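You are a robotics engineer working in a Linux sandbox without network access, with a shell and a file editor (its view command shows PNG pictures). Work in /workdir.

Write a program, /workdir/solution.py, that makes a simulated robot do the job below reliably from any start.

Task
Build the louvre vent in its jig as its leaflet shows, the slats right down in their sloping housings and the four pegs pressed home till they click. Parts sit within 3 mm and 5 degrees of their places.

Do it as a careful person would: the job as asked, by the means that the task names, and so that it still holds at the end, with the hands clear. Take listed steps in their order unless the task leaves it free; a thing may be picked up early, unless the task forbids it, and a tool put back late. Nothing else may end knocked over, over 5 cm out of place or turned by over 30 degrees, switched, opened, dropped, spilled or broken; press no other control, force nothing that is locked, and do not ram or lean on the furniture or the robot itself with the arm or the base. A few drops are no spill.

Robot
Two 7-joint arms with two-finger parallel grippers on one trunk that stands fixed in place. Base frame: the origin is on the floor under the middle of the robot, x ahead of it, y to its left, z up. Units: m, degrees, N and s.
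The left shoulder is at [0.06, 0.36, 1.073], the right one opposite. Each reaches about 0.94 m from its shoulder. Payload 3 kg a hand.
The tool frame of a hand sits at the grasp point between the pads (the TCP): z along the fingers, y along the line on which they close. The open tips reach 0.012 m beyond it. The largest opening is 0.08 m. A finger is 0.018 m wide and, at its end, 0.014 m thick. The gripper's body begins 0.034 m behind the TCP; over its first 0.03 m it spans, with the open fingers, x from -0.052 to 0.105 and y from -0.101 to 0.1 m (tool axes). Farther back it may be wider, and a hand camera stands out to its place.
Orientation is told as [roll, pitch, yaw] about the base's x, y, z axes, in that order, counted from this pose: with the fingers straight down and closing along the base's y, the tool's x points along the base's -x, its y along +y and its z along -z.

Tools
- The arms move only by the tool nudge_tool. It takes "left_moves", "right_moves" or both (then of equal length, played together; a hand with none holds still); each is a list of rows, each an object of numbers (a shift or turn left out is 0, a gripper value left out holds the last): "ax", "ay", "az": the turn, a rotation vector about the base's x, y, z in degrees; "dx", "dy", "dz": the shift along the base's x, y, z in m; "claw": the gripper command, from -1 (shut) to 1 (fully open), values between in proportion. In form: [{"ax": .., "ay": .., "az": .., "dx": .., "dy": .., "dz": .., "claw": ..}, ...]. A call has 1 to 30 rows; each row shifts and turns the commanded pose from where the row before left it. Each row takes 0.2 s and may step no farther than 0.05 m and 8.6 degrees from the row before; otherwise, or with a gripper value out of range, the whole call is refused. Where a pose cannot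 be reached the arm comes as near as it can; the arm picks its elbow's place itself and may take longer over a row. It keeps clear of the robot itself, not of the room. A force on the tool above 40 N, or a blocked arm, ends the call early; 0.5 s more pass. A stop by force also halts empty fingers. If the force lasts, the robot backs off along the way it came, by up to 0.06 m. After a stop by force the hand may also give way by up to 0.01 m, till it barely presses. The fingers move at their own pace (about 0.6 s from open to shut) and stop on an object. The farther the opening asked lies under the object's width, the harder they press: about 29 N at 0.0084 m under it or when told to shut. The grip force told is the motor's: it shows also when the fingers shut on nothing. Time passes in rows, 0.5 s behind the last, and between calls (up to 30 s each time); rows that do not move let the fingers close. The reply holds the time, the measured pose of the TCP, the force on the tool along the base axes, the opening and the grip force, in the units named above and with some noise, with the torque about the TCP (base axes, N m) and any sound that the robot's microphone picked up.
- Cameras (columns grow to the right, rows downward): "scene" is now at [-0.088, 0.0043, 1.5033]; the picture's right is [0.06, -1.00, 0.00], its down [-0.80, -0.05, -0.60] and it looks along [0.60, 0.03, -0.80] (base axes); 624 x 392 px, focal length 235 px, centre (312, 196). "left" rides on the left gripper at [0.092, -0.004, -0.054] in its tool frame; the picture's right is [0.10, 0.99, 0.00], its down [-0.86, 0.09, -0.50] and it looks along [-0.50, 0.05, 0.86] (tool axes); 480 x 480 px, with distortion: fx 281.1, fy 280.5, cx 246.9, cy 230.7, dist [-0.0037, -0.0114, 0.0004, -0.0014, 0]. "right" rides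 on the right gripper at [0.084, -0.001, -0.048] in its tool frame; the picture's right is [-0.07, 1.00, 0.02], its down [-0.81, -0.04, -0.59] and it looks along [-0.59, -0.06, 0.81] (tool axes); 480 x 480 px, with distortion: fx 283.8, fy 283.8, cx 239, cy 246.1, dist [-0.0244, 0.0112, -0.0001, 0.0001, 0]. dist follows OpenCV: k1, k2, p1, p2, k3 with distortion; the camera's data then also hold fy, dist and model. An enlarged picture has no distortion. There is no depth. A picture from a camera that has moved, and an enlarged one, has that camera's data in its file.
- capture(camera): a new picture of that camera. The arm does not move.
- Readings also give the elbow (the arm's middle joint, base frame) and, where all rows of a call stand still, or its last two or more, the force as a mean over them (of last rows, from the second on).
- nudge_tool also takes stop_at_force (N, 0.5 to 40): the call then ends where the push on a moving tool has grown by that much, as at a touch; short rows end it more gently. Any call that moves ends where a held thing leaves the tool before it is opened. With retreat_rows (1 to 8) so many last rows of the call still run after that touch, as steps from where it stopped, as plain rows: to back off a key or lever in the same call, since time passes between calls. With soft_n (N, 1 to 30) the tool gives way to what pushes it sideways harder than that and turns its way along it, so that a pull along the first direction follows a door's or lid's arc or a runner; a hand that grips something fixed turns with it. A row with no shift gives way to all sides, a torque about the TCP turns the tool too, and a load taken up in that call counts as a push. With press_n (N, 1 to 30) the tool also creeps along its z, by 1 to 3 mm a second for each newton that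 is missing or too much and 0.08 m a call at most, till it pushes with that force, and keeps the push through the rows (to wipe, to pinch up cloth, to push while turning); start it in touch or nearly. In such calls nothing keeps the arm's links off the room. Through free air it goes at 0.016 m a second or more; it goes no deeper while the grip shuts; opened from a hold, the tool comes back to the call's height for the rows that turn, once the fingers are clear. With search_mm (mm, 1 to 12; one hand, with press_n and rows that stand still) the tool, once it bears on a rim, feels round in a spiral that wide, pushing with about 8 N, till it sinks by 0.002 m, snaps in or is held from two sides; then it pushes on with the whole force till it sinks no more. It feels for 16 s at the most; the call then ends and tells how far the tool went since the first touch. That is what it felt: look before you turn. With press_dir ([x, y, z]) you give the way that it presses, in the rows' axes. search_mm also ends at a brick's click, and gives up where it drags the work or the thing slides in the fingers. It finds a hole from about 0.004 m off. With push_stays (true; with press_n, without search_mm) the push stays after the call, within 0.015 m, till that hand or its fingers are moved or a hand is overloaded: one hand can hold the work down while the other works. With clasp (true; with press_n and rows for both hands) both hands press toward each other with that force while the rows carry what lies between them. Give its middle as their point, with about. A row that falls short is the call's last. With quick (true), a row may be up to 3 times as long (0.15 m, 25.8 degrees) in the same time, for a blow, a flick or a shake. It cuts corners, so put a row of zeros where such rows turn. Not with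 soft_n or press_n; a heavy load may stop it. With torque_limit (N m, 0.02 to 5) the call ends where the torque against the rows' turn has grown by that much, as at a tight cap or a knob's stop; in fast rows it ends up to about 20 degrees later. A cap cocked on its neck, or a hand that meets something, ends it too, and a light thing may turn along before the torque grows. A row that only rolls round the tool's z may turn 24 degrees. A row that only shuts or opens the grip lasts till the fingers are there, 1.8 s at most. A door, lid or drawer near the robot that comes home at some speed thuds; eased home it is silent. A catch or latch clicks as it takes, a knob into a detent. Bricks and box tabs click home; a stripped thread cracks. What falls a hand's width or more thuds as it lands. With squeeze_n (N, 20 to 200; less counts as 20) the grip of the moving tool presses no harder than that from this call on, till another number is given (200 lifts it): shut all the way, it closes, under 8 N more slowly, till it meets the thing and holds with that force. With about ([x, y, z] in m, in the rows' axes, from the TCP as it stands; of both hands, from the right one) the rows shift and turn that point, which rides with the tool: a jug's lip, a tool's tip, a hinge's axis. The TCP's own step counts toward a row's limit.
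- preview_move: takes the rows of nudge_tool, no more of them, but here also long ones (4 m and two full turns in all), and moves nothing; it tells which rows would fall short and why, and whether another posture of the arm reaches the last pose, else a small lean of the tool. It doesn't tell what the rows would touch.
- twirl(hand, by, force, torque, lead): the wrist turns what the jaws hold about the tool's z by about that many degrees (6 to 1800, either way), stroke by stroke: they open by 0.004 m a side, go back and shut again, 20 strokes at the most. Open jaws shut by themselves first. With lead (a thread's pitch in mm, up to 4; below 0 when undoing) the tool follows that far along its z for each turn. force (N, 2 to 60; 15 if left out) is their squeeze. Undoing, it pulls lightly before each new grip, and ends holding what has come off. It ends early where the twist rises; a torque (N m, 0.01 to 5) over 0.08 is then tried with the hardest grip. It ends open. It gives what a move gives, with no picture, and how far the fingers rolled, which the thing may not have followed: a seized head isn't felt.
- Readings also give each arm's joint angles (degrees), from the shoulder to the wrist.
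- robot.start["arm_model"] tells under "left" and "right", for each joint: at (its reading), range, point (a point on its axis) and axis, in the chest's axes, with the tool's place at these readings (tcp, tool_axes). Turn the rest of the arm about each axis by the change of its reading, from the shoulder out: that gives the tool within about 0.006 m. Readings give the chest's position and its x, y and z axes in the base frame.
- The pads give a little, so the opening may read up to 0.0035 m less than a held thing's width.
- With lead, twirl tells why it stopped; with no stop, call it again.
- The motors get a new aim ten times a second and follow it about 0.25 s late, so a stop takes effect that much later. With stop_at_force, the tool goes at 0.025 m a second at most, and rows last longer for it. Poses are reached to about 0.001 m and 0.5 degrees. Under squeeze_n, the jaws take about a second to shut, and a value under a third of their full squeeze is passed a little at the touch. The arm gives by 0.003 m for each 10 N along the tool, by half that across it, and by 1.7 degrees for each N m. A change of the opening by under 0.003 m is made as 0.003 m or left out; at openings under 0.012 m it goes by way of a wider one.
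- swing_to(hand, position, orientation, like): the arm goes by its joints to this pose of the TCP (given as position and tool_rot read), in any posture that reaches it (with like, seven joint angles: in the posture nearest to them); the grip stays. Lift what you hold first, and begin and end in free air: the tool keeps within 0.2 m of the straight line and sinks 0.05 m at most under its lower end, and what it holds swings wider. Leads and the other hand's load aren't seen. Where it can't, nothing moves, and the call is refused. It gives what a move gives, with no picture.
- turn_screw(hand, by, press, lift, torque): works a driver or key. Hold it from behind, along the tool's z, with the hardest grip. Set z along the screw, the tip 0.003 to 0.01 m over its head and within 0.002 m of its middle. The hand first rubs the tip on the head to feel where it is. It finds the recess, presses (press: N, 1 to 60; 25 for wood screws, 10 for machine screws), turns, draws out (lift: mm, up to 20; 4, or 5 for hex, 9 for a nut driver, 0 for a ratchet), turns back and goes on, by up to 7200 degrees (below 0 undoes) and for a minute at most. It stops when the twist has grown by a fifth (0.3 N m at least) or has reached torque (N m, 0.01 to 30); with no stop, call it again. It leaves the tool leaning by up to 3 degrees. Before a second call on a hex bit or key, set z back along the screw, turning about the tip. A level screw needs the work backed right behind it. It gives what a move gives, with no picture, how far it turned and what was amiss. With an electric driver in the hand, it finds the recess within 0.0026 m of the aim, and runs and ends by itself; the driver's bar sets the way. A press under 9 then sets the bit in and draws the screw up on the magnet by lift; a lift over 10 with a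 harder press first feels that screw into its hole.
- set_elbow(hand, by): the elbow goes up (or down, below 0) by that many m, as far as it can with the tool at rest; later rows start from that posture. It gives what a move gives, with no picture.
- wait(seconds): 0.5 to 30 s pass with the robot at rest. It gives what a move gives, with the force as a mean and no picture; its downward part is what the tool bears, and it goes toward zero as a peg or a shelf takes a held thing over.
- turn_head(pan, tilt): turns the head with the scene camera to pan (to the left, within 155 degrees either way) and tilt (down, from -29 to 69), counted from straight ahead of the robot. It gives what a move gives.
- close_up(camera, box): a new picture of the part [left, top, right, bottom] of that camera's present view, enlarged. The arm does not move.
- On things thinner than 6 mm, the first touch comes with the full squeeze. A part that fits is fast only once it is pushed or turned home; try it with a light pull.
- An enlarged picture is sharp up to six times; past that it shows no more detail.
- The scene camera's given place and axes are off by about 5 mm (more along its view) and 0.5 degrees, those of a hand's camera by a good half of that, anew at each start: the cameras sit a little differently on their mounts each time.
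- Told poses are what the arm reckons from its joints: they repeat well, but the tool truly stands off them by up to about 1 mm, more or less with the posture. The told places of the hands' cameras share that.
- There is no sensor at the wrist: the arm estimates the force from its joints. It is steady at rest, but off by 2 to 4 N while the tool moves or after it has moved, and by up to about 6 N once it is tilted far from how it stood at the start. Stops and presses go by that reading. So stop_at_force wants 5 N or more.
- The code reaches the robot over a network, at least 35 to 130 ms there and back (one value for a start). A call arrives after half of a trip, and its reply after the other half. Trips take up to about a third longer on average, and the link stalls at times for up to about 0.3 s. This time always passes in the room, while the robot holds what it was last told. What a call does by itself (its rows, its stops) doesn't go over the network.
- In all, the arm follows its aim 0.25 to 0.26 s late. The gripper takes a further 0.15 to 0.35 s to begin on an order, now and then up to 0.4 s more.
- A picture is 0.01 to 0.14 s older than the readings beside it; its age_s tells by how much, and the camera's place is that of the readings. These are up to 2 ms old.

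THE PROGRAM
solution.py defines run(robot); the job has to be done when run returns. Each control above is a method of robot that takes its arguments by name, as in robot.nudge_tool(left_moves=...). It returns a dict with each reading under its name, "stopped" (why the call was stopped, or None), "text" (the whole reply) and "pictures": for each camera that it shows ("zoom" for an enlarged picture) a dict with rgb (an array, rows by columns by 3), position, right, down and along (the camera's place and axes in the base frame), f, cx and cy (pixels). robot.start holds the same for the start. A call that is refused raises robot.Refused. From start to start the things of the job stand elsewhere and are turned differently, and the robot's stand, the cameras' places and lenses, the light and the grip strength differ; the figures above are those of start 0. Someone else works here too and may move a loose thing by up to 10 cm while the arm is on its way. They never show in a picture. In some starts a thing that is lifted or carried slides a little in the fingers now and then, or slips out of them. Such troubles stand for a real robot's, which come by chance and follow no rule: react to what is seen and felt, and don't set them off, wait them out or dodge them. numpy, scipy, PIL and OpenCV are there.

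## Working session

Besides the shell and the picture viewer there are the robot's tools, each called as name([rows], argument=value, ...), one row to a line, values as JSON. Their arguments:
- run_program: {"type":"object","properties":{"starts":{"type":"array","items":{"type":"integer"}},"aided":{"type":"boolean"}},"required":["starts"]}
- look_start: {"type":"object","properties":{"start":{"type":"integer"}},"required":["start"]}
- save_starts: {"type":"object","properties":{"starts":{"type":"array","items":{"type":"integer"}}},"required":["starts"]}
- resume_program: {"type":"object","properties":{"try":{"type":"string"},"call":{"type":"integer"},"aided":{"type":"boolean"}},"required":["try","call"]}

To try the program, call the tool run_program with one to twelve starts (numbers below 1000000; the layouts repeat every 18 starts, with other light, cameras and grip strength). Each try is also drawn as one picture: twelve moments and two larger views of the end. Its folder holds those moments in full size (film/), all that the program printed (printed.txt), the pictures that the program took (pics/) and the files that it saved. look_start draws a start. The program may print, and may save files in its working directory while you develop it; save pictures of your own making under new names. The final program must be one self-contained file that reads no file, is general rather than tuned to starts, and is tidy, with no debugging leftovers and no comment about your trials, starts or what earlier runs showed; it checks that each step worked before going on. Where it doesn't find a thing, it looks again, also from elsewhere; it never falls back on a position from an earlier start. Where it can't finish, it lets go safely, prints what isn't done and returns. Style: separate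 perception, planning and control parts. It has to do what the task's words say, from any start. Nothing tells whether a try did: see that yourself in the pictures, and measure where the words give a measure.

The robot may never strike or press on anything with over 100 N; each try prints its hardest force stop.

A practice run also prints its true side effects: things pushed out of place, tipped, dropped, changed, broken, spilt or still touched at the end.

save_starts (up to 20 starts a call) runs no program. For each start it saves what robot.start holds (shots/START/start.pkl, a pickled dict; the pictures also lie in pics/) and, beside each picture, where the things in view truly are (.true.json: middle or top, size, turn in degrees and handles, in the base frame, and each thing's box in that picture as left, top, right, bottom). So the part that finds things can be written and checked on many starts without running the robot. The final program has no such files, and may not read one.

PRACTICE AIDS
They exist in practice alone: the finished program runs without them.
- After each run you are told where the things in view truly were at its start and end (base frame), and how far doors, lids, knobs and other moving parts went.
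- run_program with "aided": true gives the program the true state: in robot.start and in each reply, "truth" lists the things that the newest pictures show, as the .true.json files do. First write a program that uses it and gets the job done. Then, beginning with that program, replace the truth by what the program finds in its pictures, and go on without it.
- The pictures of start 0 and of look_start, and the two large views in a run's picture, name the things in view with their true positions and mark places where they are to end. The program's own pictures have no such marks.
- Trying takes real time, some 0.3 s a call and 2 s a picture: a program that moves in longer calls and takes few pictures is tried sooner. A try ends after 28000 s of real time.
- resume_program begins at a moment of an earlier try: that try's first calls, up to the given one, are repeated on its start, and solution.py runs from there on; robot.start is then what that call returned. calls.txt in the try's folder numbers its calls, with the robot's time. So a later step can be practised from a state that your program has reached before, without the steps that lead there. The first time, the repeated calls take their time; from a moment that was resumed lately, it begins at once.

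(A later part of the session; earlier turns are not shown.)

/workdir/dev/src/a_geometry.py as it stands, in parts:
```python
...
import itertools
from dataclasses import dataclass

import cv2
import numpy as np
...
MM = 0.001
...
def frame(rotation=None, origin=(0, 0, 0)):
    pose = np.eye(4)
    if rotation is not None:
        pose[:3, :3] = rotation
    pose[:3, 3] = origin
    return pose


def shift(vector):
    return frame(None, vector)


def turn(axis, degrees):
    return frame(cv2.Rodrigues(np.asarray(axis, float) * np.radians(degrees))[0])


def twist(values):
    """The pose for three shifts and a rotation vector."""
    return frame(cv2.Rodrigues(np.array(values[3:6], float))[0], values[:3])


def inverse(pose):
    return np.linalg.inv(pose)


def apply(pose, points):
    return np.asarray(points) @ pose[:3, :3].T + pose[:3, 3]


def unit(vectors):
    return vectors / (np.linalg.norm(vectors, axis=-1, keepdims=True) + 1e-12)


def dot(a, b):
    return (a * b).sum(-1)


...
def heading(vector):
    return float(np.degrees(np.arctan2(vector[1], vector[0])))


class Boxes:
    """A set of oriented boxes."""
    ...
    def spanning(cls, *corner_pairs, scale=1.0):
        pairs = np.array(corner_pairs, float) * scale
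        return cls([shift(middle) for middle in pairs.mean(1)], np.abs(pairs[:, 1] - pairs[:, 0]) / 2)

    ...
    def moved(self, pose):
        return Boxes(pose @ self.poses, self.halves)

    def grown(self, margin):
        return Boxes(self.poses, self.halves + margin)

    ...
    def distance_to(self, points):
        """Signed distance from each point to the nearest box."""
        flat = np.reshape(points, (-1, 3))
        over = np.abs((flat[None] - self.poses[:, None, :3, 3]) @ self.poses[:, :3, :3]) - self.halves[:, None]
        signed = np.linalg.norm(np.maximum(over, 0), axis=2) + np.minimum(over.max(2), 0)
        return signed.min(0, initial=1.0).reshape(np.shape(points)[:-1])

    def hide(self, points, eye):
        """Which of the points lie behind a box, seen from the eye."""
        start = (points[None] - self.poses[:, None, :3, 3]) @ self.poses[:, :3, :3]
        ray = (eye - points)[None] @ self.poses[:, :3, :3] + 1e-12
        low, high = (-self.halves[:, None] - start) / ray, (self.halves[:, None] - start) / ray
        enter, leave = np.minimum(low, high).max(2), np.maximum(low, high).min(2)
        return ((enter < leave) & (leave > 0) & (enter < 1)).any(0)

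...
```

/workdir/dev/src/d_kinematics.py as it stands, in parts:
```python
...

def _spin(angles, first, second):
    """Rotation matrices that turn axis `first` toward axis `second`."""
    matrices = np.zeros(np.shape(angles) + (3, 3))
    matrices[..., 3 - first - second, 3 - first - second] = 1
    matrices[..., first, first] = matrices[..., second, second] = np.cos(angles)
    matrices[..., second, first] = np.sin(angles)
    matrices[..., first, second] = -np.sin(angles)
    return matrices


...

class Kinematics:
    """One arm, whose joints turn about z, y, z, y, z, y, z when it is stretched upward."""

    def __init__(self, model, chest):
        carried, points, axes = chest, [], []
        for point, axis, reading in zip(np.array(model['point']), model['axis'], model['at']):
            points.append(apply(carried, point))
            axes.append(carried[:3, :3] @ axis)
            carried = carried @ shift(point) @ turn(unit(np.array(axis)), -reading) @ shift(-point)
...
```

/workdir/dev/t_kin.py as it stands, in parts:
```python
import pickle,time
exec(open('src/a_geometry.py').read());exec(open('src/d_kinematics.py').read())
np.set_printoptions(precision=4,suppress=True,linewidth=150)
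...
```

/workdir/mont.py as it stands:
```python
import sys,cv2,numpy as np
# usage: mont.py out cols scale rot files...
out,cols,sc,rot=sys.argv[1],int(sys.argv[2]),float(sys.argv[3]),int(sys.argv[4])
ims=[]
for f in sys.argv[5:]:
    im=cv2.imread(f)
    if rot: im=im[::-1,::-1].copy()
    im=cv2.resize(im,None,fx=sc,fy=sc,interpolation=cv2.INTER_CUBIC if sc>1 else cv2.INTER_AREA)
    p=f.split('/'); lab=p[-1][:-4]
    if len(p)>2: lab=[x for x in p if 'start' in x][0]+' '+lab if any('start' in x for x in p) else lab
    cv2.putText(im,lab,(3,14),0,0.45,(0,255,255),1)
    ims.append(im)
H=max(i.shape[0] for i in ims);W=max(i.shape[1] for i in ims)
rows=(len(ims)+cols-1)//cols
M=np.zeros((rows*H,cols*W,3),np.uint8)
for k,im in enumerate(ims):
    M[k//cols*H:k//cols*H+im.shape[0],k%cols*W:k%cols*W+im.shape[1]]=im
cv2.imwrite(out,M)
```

run_program(starts=[13,14,15,16,17], aided=true)

```text
start 13: the program ran to its end; ended at 4 s after 8 calls; force stops 0; side effects: none; picture: runs/014_start13/film.png
truly, at the start (base frame, m): left stile middle [0.394, 0.278, 0.736], turned -11.0 degrees; lapped rail middle [0.462, 0.01, 0.736], turned -29.0 degrees; right stile middle [0.46, 0.165, 0.736], turned -32.0 degrees; lapped rail middle [0.644, -0.031, 0.736], turned -9.0 degrees; cedar slat middle [0.827, 0.1, 0.74], turned -7.0 degrees; cedar slat middle [0.827, 0.131, 0.74], turned -7.0 degrees; cedar slat middle [0.837, 0.19, 0.74], turned -7.0 degrees; cedar slat middle [0.846, 0.218, 0.74], turned -6.0 degrees; oak peg middle [0.645, 0.006, 0.721], turned -11.0 degrees; oak peg middle [0.703, 0.01, 0.721], turned -96.0 degrees; oak peg middle [0.847, -0.033, 0.721], turned 14.0 degrees; oak peg middle [0.8, -0.001, 0.721], turned 14.0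 degrees; louvre vent leaflet middle [0.643, 0.381, 0.841], turned -7.0 degrees; manifold leaflet middle [0.669, 0.602, 0.841], turned 173.0 degrees
truly, at the end (base frame, m): left stile middle [0.394, 0.278, 0.736], turned -11.0 degrees; lapped rail middle [0.462, 0.01, 0.736], turned -29.0 degrees; right stile middle [0.46, 0.165, 0.736], turned -32.0 degrees; lapped rail middle [0.644, -0.031, 0.736], turned -9.0 degrees; cedar slat middle [0.827, 0.1, 0.74], turned -7.0 degrees; cedar slat middle [0.827, 0.131, 0.74], turned -7.0 degrees; cedar slat middle [0.837, 0.19, 0.74], turned -7.0 degrees; cedar slat middle [0.846, 0.218, 0.74], turned -6.0 degrees; oak peg middle [0.645, 0.006, 0.721], turned -11.0 degrees; oak peg middle [0.703, 0.01, 0.721], turned -96.0 degrees; oak peg middle [0.847, -0.033, 0.721], turned 14.0 degrees; oak peg middle [0.8, -0.001, 0.721], turned 14.0 degrees
[2 3]

start 14: the program ran to its end; ended at 3 s after 3 calls; force stops 0; side effects: none; picture: runs/014_start14/film.png
truly, at the start (base frame, m): left stile middle [0.318, 0.177, 0.731], turned 12.0 degrees; lapped rail middle [0.476, -0.06, 0.731], turned -23.0 degrees; right stile middle [0.467, 0.102, 0.731], turned 172.0 degrees; lapped rail middle [0.702, -0.007, 0.731], turned -95.0 degrees; cedar slat middle [0.801, 0.084, 0.734], turned -6.0 degrees; cedar slat middle [0.803, 0.127, 0.734], turned -4.0 degrees; cedar slat middle [0.81, 0.152, 0.734], turned -3.0 degrees; cedar slat middle [0.807, 0.196, 0.734], turned -3.0 degrees; oak peg middle [0.622, -0.044, 0.716], turned -11.0 degrees; oak peg middle [0.792, -0.043, 0.716], turned 167.0 degrees; oak peg middle [0.747, -0.064, 0.716], turned 167.0 degrees; oak peg middle [0.855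, -0.038, 0.716], turned -161.0 degrees; louvre vent leaflet middle [0.623, 0.327, 0.838], turned -4.0 degrees; brass bathroom bolt middle [0.935, -0.035, 0.732], turned -3.0 degrees; manifold leaflet middle [0.617, 0.554, 0.838], turned 177.0 degrees; silver tubular latch middle [1.025, -0.044, 0.733], turned -3.0 degrees
truly, at the end (base frame, m): left stile middle [0.318, 0.177, 0.731], turned 12.0 degrees; lapped rail middle [0.476, -0.06, 0.731], turned -23.0 degrees; right stile middle [0.467, 0.102, 0.731], turned 172.0 degrees; lapped rail middle [0.702, -0.007, 0.731], turned -95.0 degrees; cedar slat middle [0.801, 0.084, 0.734], turned -6.0 degrees; cedar slat middle [0.803, 0.127, 0.734], turned -4.0 degrees; cedar slat middle [0.81, 0.152, 0.734], turned -3.0 degrees; cedar slat middle [0.807, 0.196, 0.734], turned -3.0 degrees; oak peg middle [0.622, -0.044, 0.716], turned -11.0 degrees; oak peg middle [0.792, -0.043, 0.716], turned 167.0 degrees; oak peg middle [0.747, -0.064, 0.716], turned 167.0 degrees; oak peg middle [0.855, -0.038, 0.716], turned -161.0 degrees
[1 1]

start 15: the program ran to its end; ended at 4 s after 3 calls; force stops 0; side effects: none; picture: runs/014_start15/film.png
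truly, at the start (base frame, m): left stile middle [0.388, -0.006, 0.738], turned -178.0 degrees; lapped rail middle [0.434, -0.057, 0.738], turned 87.0 degrees; right stile middle [0.275, 0.057, 0.738], turned 8.0 degrees; lapped rail middle [0.56, -0.088, 0.738], turned 21.0 degrees; cedar slat middle [0.772, 0.086, 0.741], turned 6.0 degrees; cedar slat middle [0.767, 0.131, 0.741], turned 6.0 degrees; cedar slat middle [0.763, 0.175, 0.741], turned 6.0 degrees; cedar slat middle [0.759, 0.22, 0.741], turned 6.0 degrees; oak peg middle [0.594, -0.026, 0.723], turned 175.0 degrees; oak peg middle [0.676, -0.021, 0.723], turned -97.0 degrees; oak peg middle [0.763, -0.051, 0.723], turned -149.0 degrees; oak peg middle [0.849, -0.059, 0.723], turned 28.0 degrees; louvre vent leaflet middle [0.537, 0.319, 0.852], turned 6.0 degrees; manifold leaflet middle [0.523, 0.549, 0.852], turned -176.0 degrees; brass bathroom bolt middle [0.915, 0.008, 0.739], turned 6.0 degrees
truly, at the end (base frame, m): left stile middle [0.388, -0.006, 0.738], turned -178.0 degrees; lapped rail middle [0.434, -0.057, 0.738], turned 87.0 degrees; right stile middle [0.275, 0.057, 0.738], turned 8.0 degrees; lapped rail middle [0.56, -0.088, 0.738], turned 21.0 degrees; cedar slat middle [0.772, 0.086, 0.741], turned 6.0 degrees; cedar slat middle [0.767, 0.131, 0.741], turned 6.0 degrees; cedar slat middle [0.763, 0.175, 0.741], turned 6.0 degrees; cedar slat middle [0.759, 0.22, 0.741], turned 6.0 degrees; oak peg middle [0.594, -0.026, 0.723], turned 175.0 degrees; oak peg middle [0.676, -0.021, 0.723], turned -97.0 degrees; oak peg middle [0.763, -0.051, 0.723], turned -149.0 degrees; oak peg middle [0.849, -0.059, 0.723], turned 28.0 degrees
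[1 1]

start 16: the program ran to its end; ended at 4 s after 11 calls; force stops 0; side effects: none; picture: runs/014_start16/film.png
truly, at the start (base frame, m): left stile middle [0.445, 0.162, 0.748], turned -170.0 degrees; lapped rail middle [0.37, -0.001, 0.748], turned 19.0 degrees; right stile middle [0.336, 0.152, 0.748], turned 171.0 degrees; lapped rail middle [0.617, 0.036, 0.748], turned 3.0 degrees; cedar slat middle [0.78, 0.216, 0.751], turned 9.0 degrees; cedar slat middle [0.773, 0.261, 0.751], turned 9.0 degrees; cedar slat middle [0.766, 0.306, 0.751], turned 9.0 degrees; cedar slat middle [0.759, 0.35, 0.751], turned 9.0 degrees; oak peg middle [0.78, 0.118, 0.733], turned 92.0 degrees; oak peg middle [0.701, 0.182, 0.733], turned -17.0 degrees; oak peg middle [0.811, 0.153, 0.755], turned 9.0 degrees; oak peg middle [0.763, 0.049, 0.733], turned -96.0 degrees; louvre vent leaflet middle [0.528, 0.437, 0.859], turned 9.0 degrees; manifold leaflet middle [0.491, 0.658, 0.859], turned -172.0 degrees; brass thumbturn middle [0.896, 0.34, 0.747], turned -42.0 degrees
truly, at the end (base frame, m): left stile middle [0.445, 0.162, 0.748], turned -170.0 degrees; lapped rail middle [0.37, -0.001, 0.748], turned 19.0 degrees; right stile middle [0.336, 0.152, 0.748], turned 171.0 degrees; lapped rail middle [0.617, 0.036, 0.748], turned 3.0 degrees; cedar slat middle [0.78, 0.216, 0.751], turned 9.0 degrees; cedar slat middle [0.773, 0.261, 0.751], turned 9.0 degrees; cedar slat middle [0.766, 0.306, 0.751], turned 9.0 degrees; cedar slat middle [0.759, 0.35, 0.751], turned 9.0 degrees; oak peg middle [0.78, 0.118, 0.733], turned 92.0 degrees; oak peg middle [0.701, 0.182, 0.733], turned -17.0 degrees; oak peg middle [0.811, 0.153, 0.755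], turned 9.0 degrees; oak peg middle [0.763, 0.049, 0.733], turned -96.0 degrees
[3 3]

start 17: the program ran to its end; ended at 3 s after 3 calls; force stops 0; side effects: none; picture: runs/014_start17/film.png
truly, at the start (base frame, m): left stile middle [0.434, 0.165, 0.75], turned -26.0 degrees; lapped rail middle [0.493, -0.004, 0.75], turned 180.0 degrees; right stile middle [0.331, 0.156, 0.75], turned -7.0 degrees; lapped rail middle [0.472, 0.123, 0.75], turned 65.0 degrees; cedar slat middle [0.802, 0.066, 0.753], turned -10.0 degrees; cedar slat middle [0.811, 0.124, 0.753], turned -9.0 degrees; cedar slat middle [0.816, 0.15, 0.753], turned -10.0 degrees; cedar slat middle [0.824, 0.191, 0.753], turned -10.0 degrees; oak peg middle [0.713, -0.055, 0.736], turned -66.0 degrees; oak peg middle [0.796, 0.039, 0.736], turned -102.0 degrees; oak peg middle [0.74, -0.02, 0.736], turned -69.0 degrees; oak peg middle [0.823, -0.102, 0.736], turned -128.0 degrees; louvre vent leaflet middle [0.634, 0.352, 0.865], turned -10.0 degrees; brass bathroom bolt middle [0.899, -0.057, 0.753], turned -24.0 degrees; manifold leaflet middle [0.669, 0.573, 0.865], turned 170.0 degrees
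truly, at the end (base frame, m): left stile middle [0.434, 0.165, 0.75], turned -26.0 degrees; lapped rail middle [0.493, -0.004, 0.75], turned 180.0 degrees; right stile middle [0.331, 0.156, 0.75], turned -7.0 degrees; lapped rail middle [0.472, 0.123, 0.75], turned 65.0 degrees; cedar slat middle [0.802, 0.066, 0.753], turned -10.0 degrees; cedar slat middle [0.811, 0.124, 0.753], turned -9.0 degrees; cedar slat middle [0.816, 0.15, 0.753], turned -10.0 degrees; cedar slat middle [0.824, 0.191, 0.753], turned -10.0 degrees; oak peg middle [0.713, -0.055, 0.736], turned -66.0 degrees; oak peg middle [0.796, 0.039, 0.736], turned -102.0 degrees; oak peg middle [0.74, -0.02, 0.736], turned -69.0 degrees; oak peg middle [0.823, -0.102, 0.736], turned -128.0 degrees
[1 1]
```

```bash
cd /workdir; python3 - <<'E'
import cv2,glob,numpy as np,json
ims=[]
for k in range(18):
    d=glob.glob(f'runs/01[234]_start{k}')[0]
    f=sorted(glob.glob(d+'/pics/*zoom.png'))[0];p=json.load(open(f[:-3]+'json'));im=cv2.imread(f)
    t=json.load(open(d+'/truth.json'))
    sl=np.mean([x['centre'] for x in t if 'slat' in x['name']],0);a=np.radians(np.median([x['yaw'] for x in t if 'slat' in x['name']]))
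    R=np.array([[np.cos(a),-np.sin(a),0],[np.sin(a),np.cos(a),0],[0,0,1]])
    P=np.array([sl+R@[x,y,-.02] for x in np.arange(-.5,.1,.01) for y in (-.26,-.24,-.22)])-p['position']
    u=(p['cx']+p['f']*(P@p['right'])/(P@p['along'])).astype(int);v=(p['cy']+p['f']*(P@p['down'])/(P@p['along'])).astype(int)
    c=np.median(im[v,u][:,::-1],0);print(k,c,round((c[1]-c[0])/(c[1]+c[0]),3),np.median(im.reshape(-1,3)[:,::-1],0))
    if k in(3,8,9,10,14,15): ims.append(im)
cv2.imwrite('pics/a.png',np.vstack([np.hstack(ims[:3]),np.hstack(ims[3:])]))
E
```

```text
0 [ 89. 111.  92.] 0.11 [122. 119. 102.]
1 [101. 123.  95.] 0.098 [142. 138. 112.]
2 [81. 91. 79.] 0.058 [112. 102.  87.]
3 [89. 98. 79.] 0.048 [119. 102.  91.]
4 [104. 115. 109.] 0.05 [114. 108. 102.]
5 [118.  139.5 130. ] 0.083 [132. 134. 119.]
6 [104. 116.  99.] 0.055 [159. 143. 123.]
7 [101.5 115.  106.5] 0.062 [127. 114. 111.]
8 [111. 118.  98.] 0.031 [137. 119. 107.]
9 [97.  94.5 81.5] -0.013 [125. 100.  85.]
10 [109. 111.  97.] 0.009 [136. 114. 101.]
11 [84. 99. 84.] 0.082 [117. 106.  93.]
12 [64. 72. 62.] 0.059 [101.  85.  80.]
13 [ 95. 113. 105.] 0.087 [116. 114. 104.]
14 [128. 137. 110.] 0.034 [164. 139. 115.]
15 [103. 102.  84.] -0.005 [130. 103.  87.]
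16 [118.  135.5 116. ] 0.069 [158. 152. 137.]
17 [106. 113. 108.] 0.032 [133. 115. 114.]
```

View /workdir/pics/a.png

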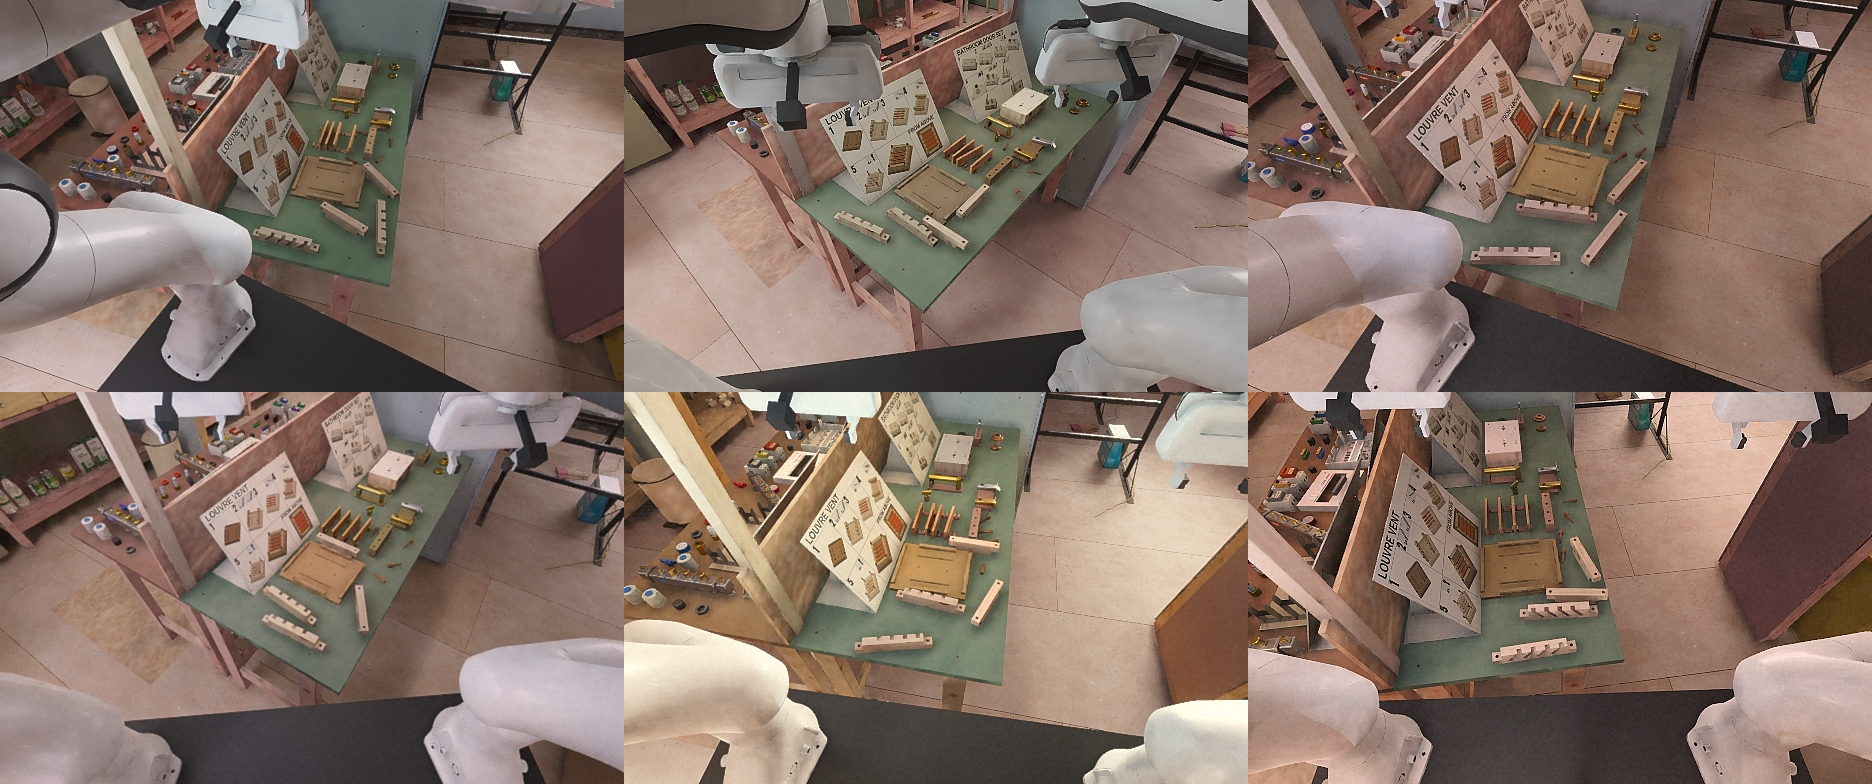

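```bash
cd /workdir
python3 mont.py pics/a.png 3 1.2 1 runs/006_start0/pics/061_zoom.png runs/006_start0/pics/066_zoom.png runs/006_start0/pics/062_zoom.png
```

```text
(no output)
```

View /workdir/pics/a.png

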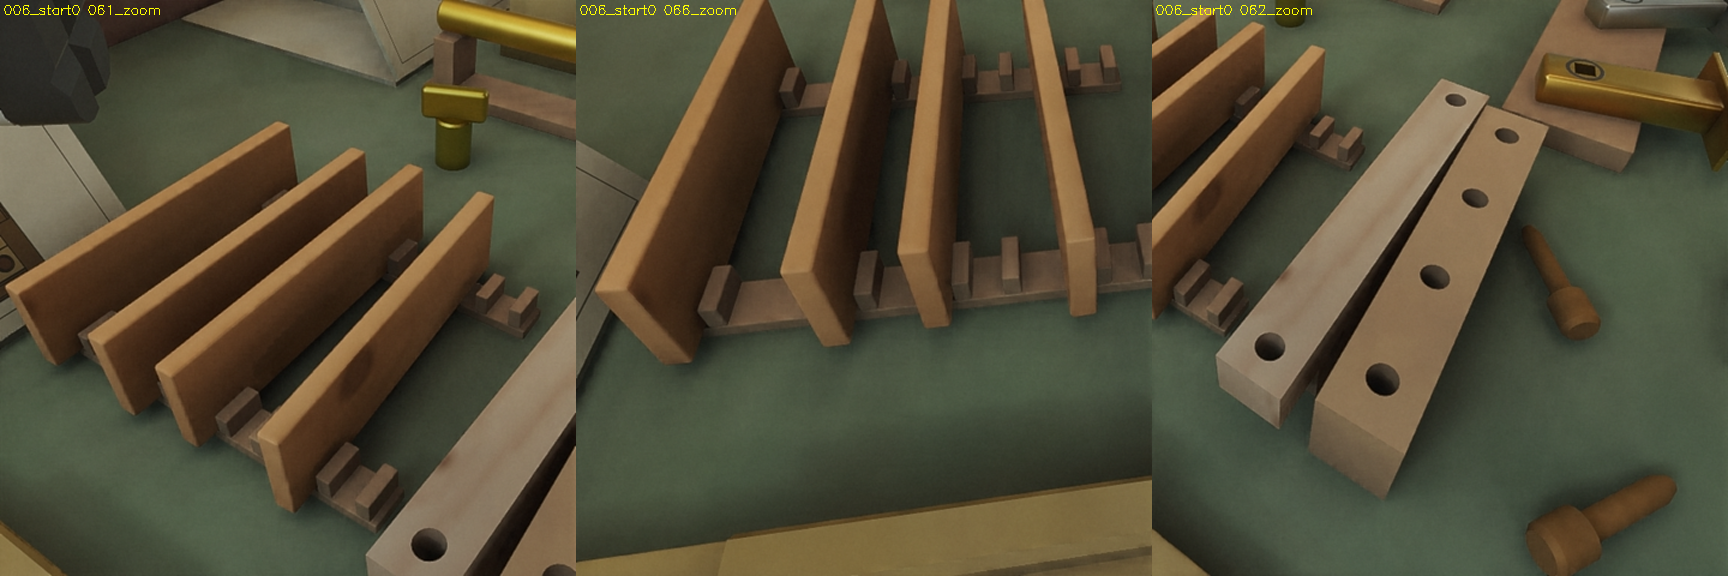

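```bash
cd /workdir/dev; cat > src/b_shapes.py <<'E'
RIDGE, NOOK, CURVE = (1, 2), (2, 2), (1, 1)    # an edge shows when so many of its two faces do, from .. to
SLOPE = 40.0                                   # of the housings, in degrees from upright
HOUSING_PITCH = 33.0
STILE_X, RAIL_Y, BOARD = 69.0, 89.0, 12.0      # the seats in the jig, and the thickness of its board


class Shape:
    """One kind of thing: points on its edges, boxes that fill it, and the ways it rests on the bench."""

    def __init__(self, name, scale, solid, period=180):
        self.name, self.unit, self.period = name, scale * MM, period
        self.solid = Boxes.spanning(*solid, scale=self.unit)
        self.core = self.solid.grown(-0.5 * MM)
        self.half = np.ptp(self.solid.corners().reshape(-1, 3), axis=0) / 2
        self.points, self.directions = np.zeros((2, 0, 3))
        self.normals, self.kinds = np.zeros((0, 2, 3)), np.zeros((0, 2))
        self.rests = [shift(-Z * self.solid.corners()[..., 2].min())]
        self.odd_rests = []

    def add(self, points, direction, normals, kind=RIDGE):
        count = len(points)
        self.points = np.vstack([self.points, np.multiply(points, self.unit)])
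        self.directions = np.vstack([self.directions, np.tile(unit(direction), (count, 1))])
        self.normals = np.vstack([self.normals, np.tile(normals, (count, 1, 1))])
        self.kinds = np.vstack([self.kinds, np.tile(kind, (count, 1))])

    def line(self, start, end, normals, kind=RIDGE):
        span = np.subtract(end, start)
        count = int(np.linalg.norm(span) ** 0.62)
        self.add(start + np.outer((np.arange(count) + 0.7) / (count + 0.4), span), span, normals, kind)

    def hole(self, centre, radius, normal=Z):
        for degrees in range(0, 360, 36):
            outward, along = turn(Z, degrees)[:3, :2].T
            self.add([centre + radius * outward], along, (normal, normal))

    def prism(self, outline, across, half_length):
        """Edges of an outline, given anticlockwise as (across, up), drawn out to both sides."""
        corners = np.array([across * a + Z * up for a, up in outline])
        axis = np.cross(across, Z)
        sides = np.roll(corners, -1, 0) - corners
        normals = unit(np.cross(sides, axis))
        for i, corner in enumerate(corners):
            kind = RIDGE if sides[i] @ normals[i - 1] < 0 else NOOK
            self.line(corner - axis * half_length, corner + axis * half_length, (normals[i - 1], normals[i]), kind)
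            for end in (axis, -axis):
                self.line(corner + end * half_length, corner + sides[i] + end * half_length, (normals[i], end))

    def lathe(self, outline, facets=20):
        """Edges of an outline, given upward as (radius, height), turned about z."""
        corners = np.array([X * radius + Z * up for radius, up in outline])
        normals = np.vstack([-Z, unit(np.cross(np.diff(corners, axis=0), -Y)), Z])
        for degrees in np.arange(facets) * 360 / facets:
            before, here, after = (turn(Z, degrees + k * 180 / facets) for k in (-1, 0, 1))
            for i, corner in enumerate(apply(here, corners)):
                if np.cross(normals[i], normals[i + 1]) @ Y < -0.5:
                    self.add([corner], here[:3, 1], apply(here, normals[i:i + 2]))
                if i and abs(normals[i, 2]) < 0.5:
                    self.line(apply(here, corners[i - 1]), corner,
                              (apply(before, normals[i]), apply(after, normals[i])), CURVE)

    def cut(self, boxes):
        """Drops the edge points that lie inside the boxes."""
        keep = boxes.distance_to(self.points) > 0
        for name in ('points', 'directions', 'normals', 'kinds'):
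            setattr(self, name, getattr(self, name)[keep])

    def may_tip(self, axis, angles=(90, -90, 180)):
        for degrees in angles:
            tipped = turn(axis, degrees)
            self.odd_rests.append(shift(Z * (np.abs(tipped[2, :3]) @ self.half)) @ tipped)

    def facing(self, eyes, chosen=slice(None)):
        """For eyes given in the shape's frame: which of the chosen edge points can show."""
        points, normals, kinds = self.points[chosen], self.normals[chosen], self.kinds[chosen]
        grazing = 0.08 * (kinds[:, 1] - 1) * np.linalg.norm(eyes, axis=-1, keepdims=True)
        faces = sum((eyes @ normals[:, i].T - dot(points, normals[:, i]) > grazing).astype(np.int8) for i in (0, 1))
        return (faces >= kinds[:, 0]) & (faces <= kinds[:, 1])


def jig_shape(scale):
    """The jig, with its origin on the bench; its y points to the leaflet."""
    fences = [(side * across, *size) for side in (1, -1) for across, *size in
              ((X, 80.5, 94.5, 60, 10), (X, 43.5, 57.5, 60, 5), (Y, 100.5, 112.5, 80, 10))]
    solid = [((-95.8, -113.8, 0), (95.8, 113.8, BOARD))]
    for across, near, far, half, height in fences:
        along = np.cross(across, Z) * half
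        solid += [(across * (near + inset) - along, across * (far - inset) + along + Z * (BOARD + height - drop))
                  for inset, drop in ((0, 3), (2, 0))]
    shape = Shape('jig', scale, solid)
    shape.prism([(-95.8, 0), (95.8, 0), (95.8, BOARD), (-95.8, BOARD)], X, 113.8)
    for across, near, far, half, height in fences:
        top = BOARD + height
        shape.prism([(near, BOARD), (far, BOARD), (far, top - 3), (far - 2, top), (near + 2, top), (near, top - 3)],
                    across, half)
    for y in (-45, 45):
        shape.hole(Y * y + Z * BOARD, 3.3)
    return shape


def stile_shape(name, scale, inward):
    """A stile along y, with its housings open toward x = inward."""
    shape = Shape(name, scale, [((-11, -100, -20), (11, 100, 0)), ((-11, -77.5, -20), (11, 77.5, 20))], 360)
    shape.prism([(-100, -20), (100, -20), (100, 0), (77.5, 0), (77.5, 20), (-77.5, 20), (-77.5, 0), (-100, 0)], Y, 11)
    across, up = turn(X, SLOPE)[:3, 1:3].T
    face, half_mouth = X * inward, Y * 4.5 / across[1]
    for k in range(4):
        mouth = face * 11 + Y * (k * HOUSING_PITCH - 63.8) + Z * 20
        floor = mouth - up * 40.75
        shape.cut(Boxes.spanning((mouth - half_mouth - X - Z, mouth + half_mouth + X + Z), scale=shape.unit))
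        shape.line(mouth - face * 12 - half_mouth, mouth - face * 12 + half_mouth, (Z, Z))
        shape.line(floor - across * 4.5, floor + across * 4.5, (face, face))
        for side in (1, -1):
            lip = mouth + side * half_mouth
            shape.line(lip, lip - face * 12, (Z, Z))
            shape.line(lip, floor + side * across * 4.5, (face, face))
    for end in (1, -1):
        shape.hole(Y * end * RAIL_Y, 4.25)
        shape.hole(Y * end * RAIL_Y - Z * 20, 4.25, -Z)
    shape.may_tip(Y)
    return shape


def rail_shape(scale):
    shape = Shape('rail', scale, [((-80, -11, 0), (80, 11, 20)), ((-57.5, -11, -20), (57.5, 11, 20))])
    shape.prism([(-57.5, -20), (57.5, -20), (57.5, 0), (80, 0), (80, 20), (-80, 20), (-80, 0), (-57.5, 0)], X, 11)
    for end in (1, -1):
        shape.hole(X * end * STILE_X + Z * 20, 4.3)
        shape.hole(X * end * STILE_X, 4.3, -Z)
    shape.may_tip(X)
    return shape


def slat_shape(scale):
    shape = Shape('slat', scale, [((-69, -4, -18.5), (69, 4, 18.5))])
    shape.prism([(-3.85, -18.35), (3.85, -18.35), (3.85, 18.35), (-3.85, 18.35)], Y, 68.85)
    shape.rests = [shift(Z * 5 * shape.unit) @ shape.rests[0]]
    shape.may_tip(X, (90,))
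    return shape


def peg_shape(scale):
    """A peg along z, head up."""
    shape = Shape('peg', scale, [((-7, -7, 11), (7, 7, 25)), ((-4, -4, -25), (4, 4, 11))], 360)
    shape.lathe([(2.4, -25), (4, -20), (4, 11), (7, 11), (7, 23), (5.5, 25)])
    core = Boxes.spanning(((-4.8, -4.8, 11.3), (4.8, 4.8, 23)), ((-2.7, -2.7, -20), (2.7, 2.7, 12)), scale=shape.unit)
    shape.core = core + core.moved(turn(Z, 30)) + core.moved(turn(Z, 60))
    shape.rests = [shift(Z * 5.9 * shape.unit) @ turn(Y, 84.5)]
    shape.may_tip(X, (180,))
    return shape


def block_shape(scale):
    """The block with four holes that pegs can stand in."""
    shape = Shape('block', scale, [((-75, -13, -19), (75, 13, 19))])
    shape.prism([(-13, -19), (13, -19), (13, 19), (-13, 19)], Y, 75)
    for x in BLOCK_HOLES:
        shape.hole(X * x + Z * 19, 4.6)
    return shape


def leaflet_shape():
    """The leaflet on its stand, with its origin in the middle of its foot; only the foot's ends are drawn."""
    shape = Shape('leaflet', 1.0, [((-220, 0, -30), (220, 20, 320))])
    shape.solid, shape.core = shape.solid.moved(turn(X, -30)), Boxes()
    for end in (X, -X):
        shape.line(end * 110, end * 180, (Z, Z))
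    return shape


BLOCK_HOLES = (-60, -20, 20, 60)


E
cat > src/c_perception.py <<'E'
# ======================================================================================================
# Perception
# ======================================================================================================

class View:
    """An undistorted picture with its camera; `mount` corrects the place that was told for the camera."""

    BINS = 8

    def __init__(self, picture, mount=np.eye(4)):
        axes = Rotation.from_matrix(np.transpose([picture['right'], picture['down'], picture['along']]))
        self.told = frame(axes.as_matrix(), picture['position'])
        self.pose = self.told @ mount
        self.f, self.centre = picture['f'], np.array([picture['cx'], picture['cy']]) - 0.5
        self.image = cv2.GaussianBlur(np.asarray(picture['rgb'], np.float32), (0, 0), 0.7)
        self.size = np.array(self.image.shape[1::-1])

    @classmethod
    def joined(cls, pictures, mount):
        """One view from enlarged tiles of a camera at rest."""
        first = pictures[0]
        height, width = first['rgb'].shape[:2]
        centres = np.array([(p['cx'], p['cy']) for p in pictures])
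        cx, cy = centres.max(0)
        size = np.ceil(np.ptp(centres, axis=0)).astype(int) + (width, height)
        canvas = np.zeros((size[1], size[0], 3), np.uint8)
        for tile in pictures:
            move = np.array([[1, 0, cx - tile['cx']], [0, 1, cy - tile['cy']]])
            cv2.warpAffine(np.ascontiguousarray(tile['rgb']), move, tuple(size), canvas,
                           cv2.INTER_LINEAR, cv2.BORDER_TRANSPARENT)
        return cls({**first, 'rgb': canvas, 'cx': cx, 'cy': cy}, mount)

    @property
    def eye(self):
        return self.pose[:3, 3]

    def project(self, points):
        local = (points - self.eye) @ self.pose[:3, :3]
        return self.centre + self.f * local[..., :2] / np.maximum(local[..., 2:], 1e-3)

    def contains(self, pixels, border=0):
        return ((pixels >= border) & (pixels <= self.size - 1 - border)).all(-1)

    def sample(self, layer, points):
        """The values of a layer of the picture at points of the room; nan where they are out of view."""
        pixels = self.project(points)
        nearest = np.clip(np.rint(pixels), 0, self.size - 1).astype(int)
        return np.where(self.contains(pixels), layer[nearest[..., 1], nearest[..., 0]], np.nan)

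    def pixel_size(self, point):
        return np.linalg.norm(point - self.eye) / self.f

    @cached_property
    def greenness(self):
        smooth = cv2.GaussianBlur(self.image, (0, 0), 1.0) + 8
        return np.log(smooth[..., 1] / smooth[..., 0])

    @cached_property
    def gradient(self):
        """Strength and direction of the colour gradient."""
        dx, dy = (cv2.Sobel(self.image, cv2.CV_32F, *order, scale=1 / 8) for order in ((1, 0), (0, 1)))
        xx, yy, xy = (np.einsum('ijk,ijk->ij', a, b) for a, b in ((dx, dx), (dy, dy), (dx, dy)))
        return np.sqrt(np.hypot(xx - yy, 2 * xy)), np.arctan2(2 * xy, xx - yy) / 2

    @cached_property
    def grain(self):
        """The gradient that noise and texture alone give."""
        strength = self.gradient[0][::3, ::3]
        return max(0.35, float(np.percentile(strength[strength > 0], 35)))

    @cached_property
    def edge_distance(self):
        """For each direction, the distance in pixels to the nearest edge that runs that way."""
        strength, direction = self.gradient
        level = np.minimum(strength / self.grain, 300) * 100
        edges = cv2.Canny((level * np.cos(direction)).astype(np.int16), (level * np.sin(direction)).astype(np.int16),
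                          350, 650, L2gradient=True) > 0
        rows, columns = np.nonzero(edges)
        running = (direction[rows, columns] / np.pi + 0.5) * self.BINS
        layers = np.ones((self.BINS,) + edges.shape, np.uint8)
        for spill in (-0.3, 0.3):
            layers[np.rint(running + spill).astype(int) % self.BINS, rows, columns] = 0
        return np.stack([cv2.distanceTransform(layer, cv2.DIST_L2, 3) for layer in layers])

    def edges_across(self, pixels, normals, reach):
        """Looks along each normal: the offsets of the gradient's peaks, and how clear they are (0 for no peak)."""
        steps = np.arange(-reach - 1, reach + 1.01, 0.5)
        along = normals[:, ::-1] * (1, -1)
        profile = 0
        for aside in (-1.6, -0.8, 0, 0.8, 1.6):
            grid = ((pixels + along * aside)[:, None] + normals[:, None] * steps[:, None]).astype(np.float32)
            profile = profile + cv2.remap(self.image, grid, None, cv2.INTER_CUBIC, None, cv2.BORDER_REPLICATE) / 5
        slope = np.linalg.norm(profile[:, 2:] - profile[:, :-2], axis=2) / self.grain
        before, here, after = slope[:, :-2], slope[:, 1:-1], slope[:, 2:]
        offsets = steps[2:-2] + 0.25 * np.clip((before - after) / (before - 2 * here + after - 1e-6), -1, 1)
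        return offsets, (here > before) * (here >= after) * np.clip((here - 2) / 4, 0, 1)


@dataclass
class Sighting:
    """A shape fitted to a view: `score` is the share of its edges that were found where they belong."""
    shape: Shape
    pose: np.ndarray
    score: float = 0.0
    shown: np.ndarray = ()


def doubt(x, y, z, tilt, spin):
    """How far a pose may be off: three shifts in mm, its tilt and its turn about z in degrees."""
    return np.r_[np.multiply((x, y, z), MM), np.radians((tilt, tilt, spin))]


def shown_edges(view, shape, pose, cover):
    """Indices of the edge points that the view should show, with the boxes of `cover` in the way."""
    eye = apply(inverse(pose), view.eye)
    end_on = np.abs(dot(shape.directions, unit(eye - shape.points))) > 0.96
    shown = np.flatnonzero(shape.facing(eye) & ~end_on & view.contains(view.project(apply(pose, shape.points)), 4))
    shown = shown[~shape.core.hide(shape.points[shown], eye)]
    return shown[~cover.hide(apply(pose, shape.points[shown]), view.eye)]


def rough_scores(view, shape, chosen, poses, tolerance):
    """For many poses: how near the chosen edge points come to edges of the picture, from 0 to 1."""
    points, directions = shape.points[chosen].T.astype(np.float32), shape.directions[chosen].T.astype(np.float32)
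    scores = []
    for batch in np.array_split(inverse(view.pose) @ poses, len(poses) // 1000 + 1):
        axes, origins = batch[:, :3, :3].astype(np.float32), batch[:, :3, 3:].astype(np.float32)
        x, y, depth = (axes @ points + origins).transpose(1, 0, 2)
        dx, dy, dz = (axes @ directions).transpose(1, 0, 2)
        x, y = x / depth, y / depth
        running = np.rint(np.arctan2(dy - y * dz, dx - x * dz) * (View.BINS / np.pi)).astype(int) % View.BINS
        column, row = (np.clip(v * view.f + (view.centre[i] + 0.5), 0, view.size[i] - 1).astype(int)
                       for i, v in enumerate((x, y)))
        near = np.maximum(0, 1 - view.edge_distance[running, row, column] * np.abs(depth) / (view.f * tolerance))
        facing = shape.facing(-(axes * origins).sum(1), chosen)
        scores.append((near * facing).sum(1) / (facing.sum(1) + 2))
    return np.concatenate(scores)


def thinned(indices, count):
    return indices[np.unique(np.linspace(0, len(indices) - 1, count).astype(int))]


def edge_misfit(view, shape, pose, shown, width):
    """Per edge point: pixels to the picture's edge, weight of that match, and pixels gained per m of its motion."""
    local = apply(inverse(view.pose) @ pose, shape.points[shown])
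    directions = shape.directions[shown] @ (pose[:3, :3].T @ view.pose[:3, :3])
    rays = local[:, :2] / local[:, 2:]
    normals = unit(directions[:, :2] - rays * directions[:, 2:])[:, ::-1] * (1, -1)
    offsets, clarity = view.edges_across(rays * view.f + view.centre, normals, np.ceil(width))
    quality = clarity * np.maximum(0, 1 - (offsets / width) ** 2) ** 2
    best = np.arange(len(shown)), quality.argmax(1)
    gain = np.column_stack([normals, -dot(normals, rays)]) * view.f / local[:, 2:]
    return offsets[best], quality[best], gain @ view.pose[:3, :3].T


def motion_gain(gain, points, about):
    """Pixels gained per unit of a twist in the frame `about`."""
    gain = gain @ about[:3, :3]
    return np.hstack([gain, np.cross(apply(inverse(about), points), gain)])


def locate(view, shape, guess, doubts, cover=Boxes(), about=None):
    """Fits a shape near a guessed pose. The doubts count in the frame `about` (upright at the guess, if left out)."""
    about = shift(guess[:3, 3]) if about is None else about
    carried = inverse(about) @ guess
    shown = shown_edges(view, shape, guess, cover)
    if len(shown) < 8:
        return Sighting(shape, guess)
    pixel = view.pixel_size(apply(guess, shape.points[shown].mean(0)))
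    lever = np.linalg.norm(apply(carried, shape.points[shown])[:, :2], axis=1).mean()
    state, spread = np.zeros(6), 2 * doubts[[0, 1, 5]] * (1, 1, lever)
    while spread.max() > 2 * pixel:
        step = max(spread.max() / 5, pixel)
        grid = np.stack(np.meshgrid(*(np.arange(-n, n + 1) * step for n in np.rint(spread / step))), -1)
        grid = grid.reshape(-1, 3) / (1, 1, lever) + state[[0, 1, 5]]
        scores = rough_scores(view, shape, thinned(shown, 90), about @ planar(grid) @ carried, 1.2 * step + 1.5 * pixel)
        state[[0, 1, 5]] = grid[np.argmax(scores - 0.004 * ((grid / doubts[[0, 1, 5]]) ** 2).sum(1))]
        spread = np.minimum(spread, 1.5 * step)
    for width in (5, 4, 3, 2.2, 1.6, 1.6):
        pose = about @ twist(state) @ carried
        shown = shown_edges(view, shape, pose, cover) if width in (5, 2.2) else shown
        if len(shown) < 8:
            return Sighting(shape, guess)
        misfit, weight, gain = edge_misfit(view, shape, pose, shown, width)
        rows = motion_gain(gain, apply(pose, shape.points[shown]), about @ shift(state[:3])) * doubts
        weighted = rows.T * weight / (0.4 * width) ** 2
        state += doubts * np.linalg.solve(weighted @ rows + np.eye(6), weighted @ misfit - state / doubts)
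    return Sighting(shape, about @ twist(state) @ carried, weight.sum() / (len(shown) + 3), shown)


def distinct(poses, scores, count, gap, period):
    """Indices of the best poses that differ from one another."""
    order, chosen = np.argsort(-scores)[:3000], []
    while len(order) and len(chosen) < count:
        best = poses[order[0]]
        chosen.append(order[0])
        alike = (np.einsum('ijk,jk->i', poses[order, :3, :3], best[:3, :3]) - 1) / 2
        order = order[(np.linalg.norm(poses[order, :3, 3] - best[:3, 3], axis=1) > gap)
                      | ((alike if period == 360 else np.abs(alike)) < 0.9)]
    return chosen


def search(view, shape, rest, spots, step, green, count, doubts, cover=Boxes()):
    """Tries a resting shape at spots of the bench, turned every way, where the picture is less green than `green`."""
    middles, sizes = shape.solid.poses[:, :3, 3], shape.solid.halves
    longest = np.eye(3)[shape.half.argmax()]
    spine = np.vstack([middles + k * longest * sizes for k in (0, -0.8, 0.8, -0.4, 0.4)])
    spots = spots[view.sample(view.greenness, spots + rest[:3, 3]) < green]
    poses = []
    for degrees in np.arange(0, shape.period, np.degrees(1.3 * step / shape.half.max())):
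        turned = turn(Z, degrees) @ rest
        wooden = view.sample(view.greenness, spots[:, None] + apply(turned, thinned(spine, 10))) < green
        poses.append(shifted(turned, spots[wooden.mean(1) > 0.75]))
    poses = np.concatenate(poses)
    if not len(poses):
        return []
    edges = np.arange(len(shape.points))
    if (shape.kinds[:, 1] == 2).all():
        edges = thinned(edges[(shape.normals @ rest[2, :3]).max(1) > -0.1], 110)
    scores = rough_scores(view, shape, edges, poses, step + 1.5 * view.pixel_size(spots.mean(0)))
    return [locate(view, shape, poses[i], doubts, cover) for i in distinct(poses, scores, count, 2.2 * step, shape.period)]


E
python3 - <<'E'
import re
p='src/a_geometry.py';s=open(p).read()
s=s.replace("from dataclasses import dataclass\n","from dataclasses import dataclass\nfrom functools import cached_property\n")
s=s.replace('''def inverse(pose):''','''def planar(values):
    """Poses for rows of x, y and a turn about z in radians."""
    poses = np.tile(np.eye(4), (len(values), 1, 1))
    poses[:, :3, :3], poses[:, :2, 3] = about_z(values[:, 2]), values[:, :2]
    return poses


def shifted(pose, vectors):
    poses = np.tile(pose, (len(vectors), 1, 1))
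    poses[:, :3, 3] += vectors
    return poses


def spin(angles, first, second):
    """Rotation matrices that turn axis `first` toward axis `second`."""
    matrices = np.zeros(np.shape(angles) + (3, 3))
    matrices[..., 3 - first - second, 3 - first - second] = 1
    matrices[..., first, first] = matrices[..., second, second] = np.cos(angles)
    matrices[..., second, first] = np.sin(angles)
    matrices[..., first, second] = -np.sin(angles)
    return matrices


def about_z(angles):
    return spin(angles, 0, 1)


def about_y(angles):
    return spin(angles, 2, 0)


def inverse(pose):''')
open(p,'w').write(s)
p='src/d_kinematics.py';s=open(p).read()
s=s[:s.index('def _spin')]+s[s.index('class Kinematics'):]
s=s.replace('_about_','about_');open(p,'w').write(s)
E
cat > lib.py <<'E'
import glob,json,time,pickle,sys
for _f in sorted(glob.glob('/workdir/dev/src/*.py')): exec(compile(open(_f).read(),_f,'exec'))
np.set_printoptions(precision=3,suppress=True,linewidth=170)
def pic(f):
    p=json.load(open(f[:-3]+'json'));p['rgb']=cv2.imread(f)[...,::-1].copy();return p
def draw(view,sights,im=None,col=(255,0,255)):
    im=np.clip(view.image,0,255).astype(np.uint8)[...,::-1].copy() if im is None else im
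    for s in sights:
        if len(s.shown)==0: continue
        for q in view.project(apply(s.pose,s.shape.points[s.shown])): cv2.circle(im,tuple((q*16).astype(int)),10,col,-1,cv2.LINE_AA,4)
        cv2.putText(im,'%s %.2f'%(s.shape.name[:4],s.score),tuple(view.project(s.pose[:3,3]).astype(int)),0,.4,(0,255,255),1)
    return im
def sheet(ims,cols,out='/workdir/pics/a.png',h=None):
    if h: ims=[cv2.resize(i,None,fx=h/i.shape[0],fy=h/i.shape[0],interpolation=cv2.INTER_AREA) for i in ims]
    H=max(i.shape[0] for i in ims);W=max(i.shape[1] for i in ims);M=np.zeros((-(-len(ims)//cols)*H,cols*W,3),np.uint8)
    for k,i in enumerate(ims): M[k//cols*H:,k%cols*W:][:i.shape[0],:i.shape[1]]=i
    cv2.imwrite(out,M)
E
cat > t_jig.py <<'E'
from lib import *
ims=[];res={}
for k in range(18):
    d=glob.glob(f'../runs/01[234]_start{k}')[0];fs=sorted(glob.glob(d+'/pics/*zoom.png'));t=time.time()
    v=View(pic(fs[0]))
    g=np.stack(np.meshgrid(np.arange(.3,.9,.01),np.arange(-.55,.6,.01),[.72]),-1).reshape(-1,3)
    val=v.sample(v.greenness,g);level=np.nanpercentile(val,93)
    near=cv2.blur((val>level-.04).reshape(-1,61 if len(g)%61==0 else 60).astype(np.float32),(45,45)).ravel()>.08
    S=[]
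    for s in (.97,1.03):
        sh=jig_shape(s);S+=search(v,sh,np.eye(4),g[near],.01,level-.12,4,doubt(6,6,.1,.1,3))
    S.sort(key=lambda s:-s.score)
    print(k,round(time.time()-t,1),near.sum(),[(s.pose[:2,3].round(3).tolist(),round(heading(s.pose[:3,0])),round(float(s.score),2)) for s in S[:3]])
    ims.append(draw(v,S[:1])[60:330,160:470])
sheet(ims,6)
E
python3 t_jig.py
```

```text
0 0.5 3598 [([0.573, 0.097], 4, 0.71), ([0.571, 0.097], 4, 0.68), ([0.57, 0.096], 5, 0.63)]
1 0.5 3724 [([0.578, 0.165], 8, 0.79), ([0.576, 0.164], 8, 0.72), ([0.573, 0.169], 8, 0.62)]
2 0.6 4195 [([0.555, 0.211], 7, 0.73), ([0.551, 0.216], 8, 0.59), ([0.555, 0.218], 11, 0.53)]
3 0.5 3512 [([0.58, 0.31], 12, 0.7), ([0.582, 0.311], 12, 0.66), ([0.581, 0.312], 13, 0.61)]
4 0.6 4443 [([0.555, 0.116], -2, 0.75), ([0.555, 0.117], 178, 0.75), ([0.551, 0.119], -1, 0.6)]
5 0.6 4299 [([0.565, 0.131], 8, 0.74), ([0.565, 0.133], 7, 0.69), ([0.562, 0.129], 8, 0.54)]
6 0.5 3972 [([0.58, 0.098], 177, 0.64), ([0.576, 0.093], -4, 0.56), ([0.574, 0.096], -1, 0.47)]
7 0.5 4097 [([0.583, 0.103], -2, 0.69), ([0.582, 0.107], -2, 0.64), ([0.586, 0.1], -2, 0.58)]
8 0.6 5242 [([0.65, -0.097], 133, 0.64), ([0.642, -0.099], 132, 0.62), ([0.649, -0.09], 130, 0.54)]
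9 0.5 3697 [([0.544, 0.256], 2, 0.67), ([0.54, 0.256], 2, 0.49), ([0.548, 0.255], 2, 0.46)]
10 0.6 4881 [([0.595, -0.099], 144, 0.65), ([0.595, -0.099], 144, 0.65), ([0.6, -0.098], 143, 0.55)]
11 0.5 4084 [([0.576, 0.108], -3, 0.55), ([0.582, 0.096], 177, 0.53), ([0.773, 0.059], 88, 0.47)]
12 0.5 3510 [([0.591, 0.258], 5, 0.62), ([0.585, 0.259], 2, 0.62), ([0.595, 0.262], 3, 0.61)]
13 0.5 3319 [([0.623, 0.158], 174, 0.67), ([0.624, 0.158], 174, 0.65), ([0.626, 0.151], 174, 0.49)]
14 0.6 4069 [([0.579, 0.107], -3, 0.64), ([0.578, 0.112], -4, 0.64), ([0.575, 0.113], 176, 0.62)]
15 0.5 3720 [([0.556, 0.1], 6, 0.74), ([0.556, 0.1], 6, 0.74), ([0.554, 0.106], 7, 0.49)]
16 0.5 4005 [([0.57, 0.216], 10, 0.6), ([0.565, 0.215], 8, 0.55), ([0.781, 0.254], 99, 0.51)]
17 0.6 4299 [([0.605, 0.14], 170, 0.67), ([0.603, 0.142], 169, 0.61), ([0.561, 0.149], 170, 0.47)]
```

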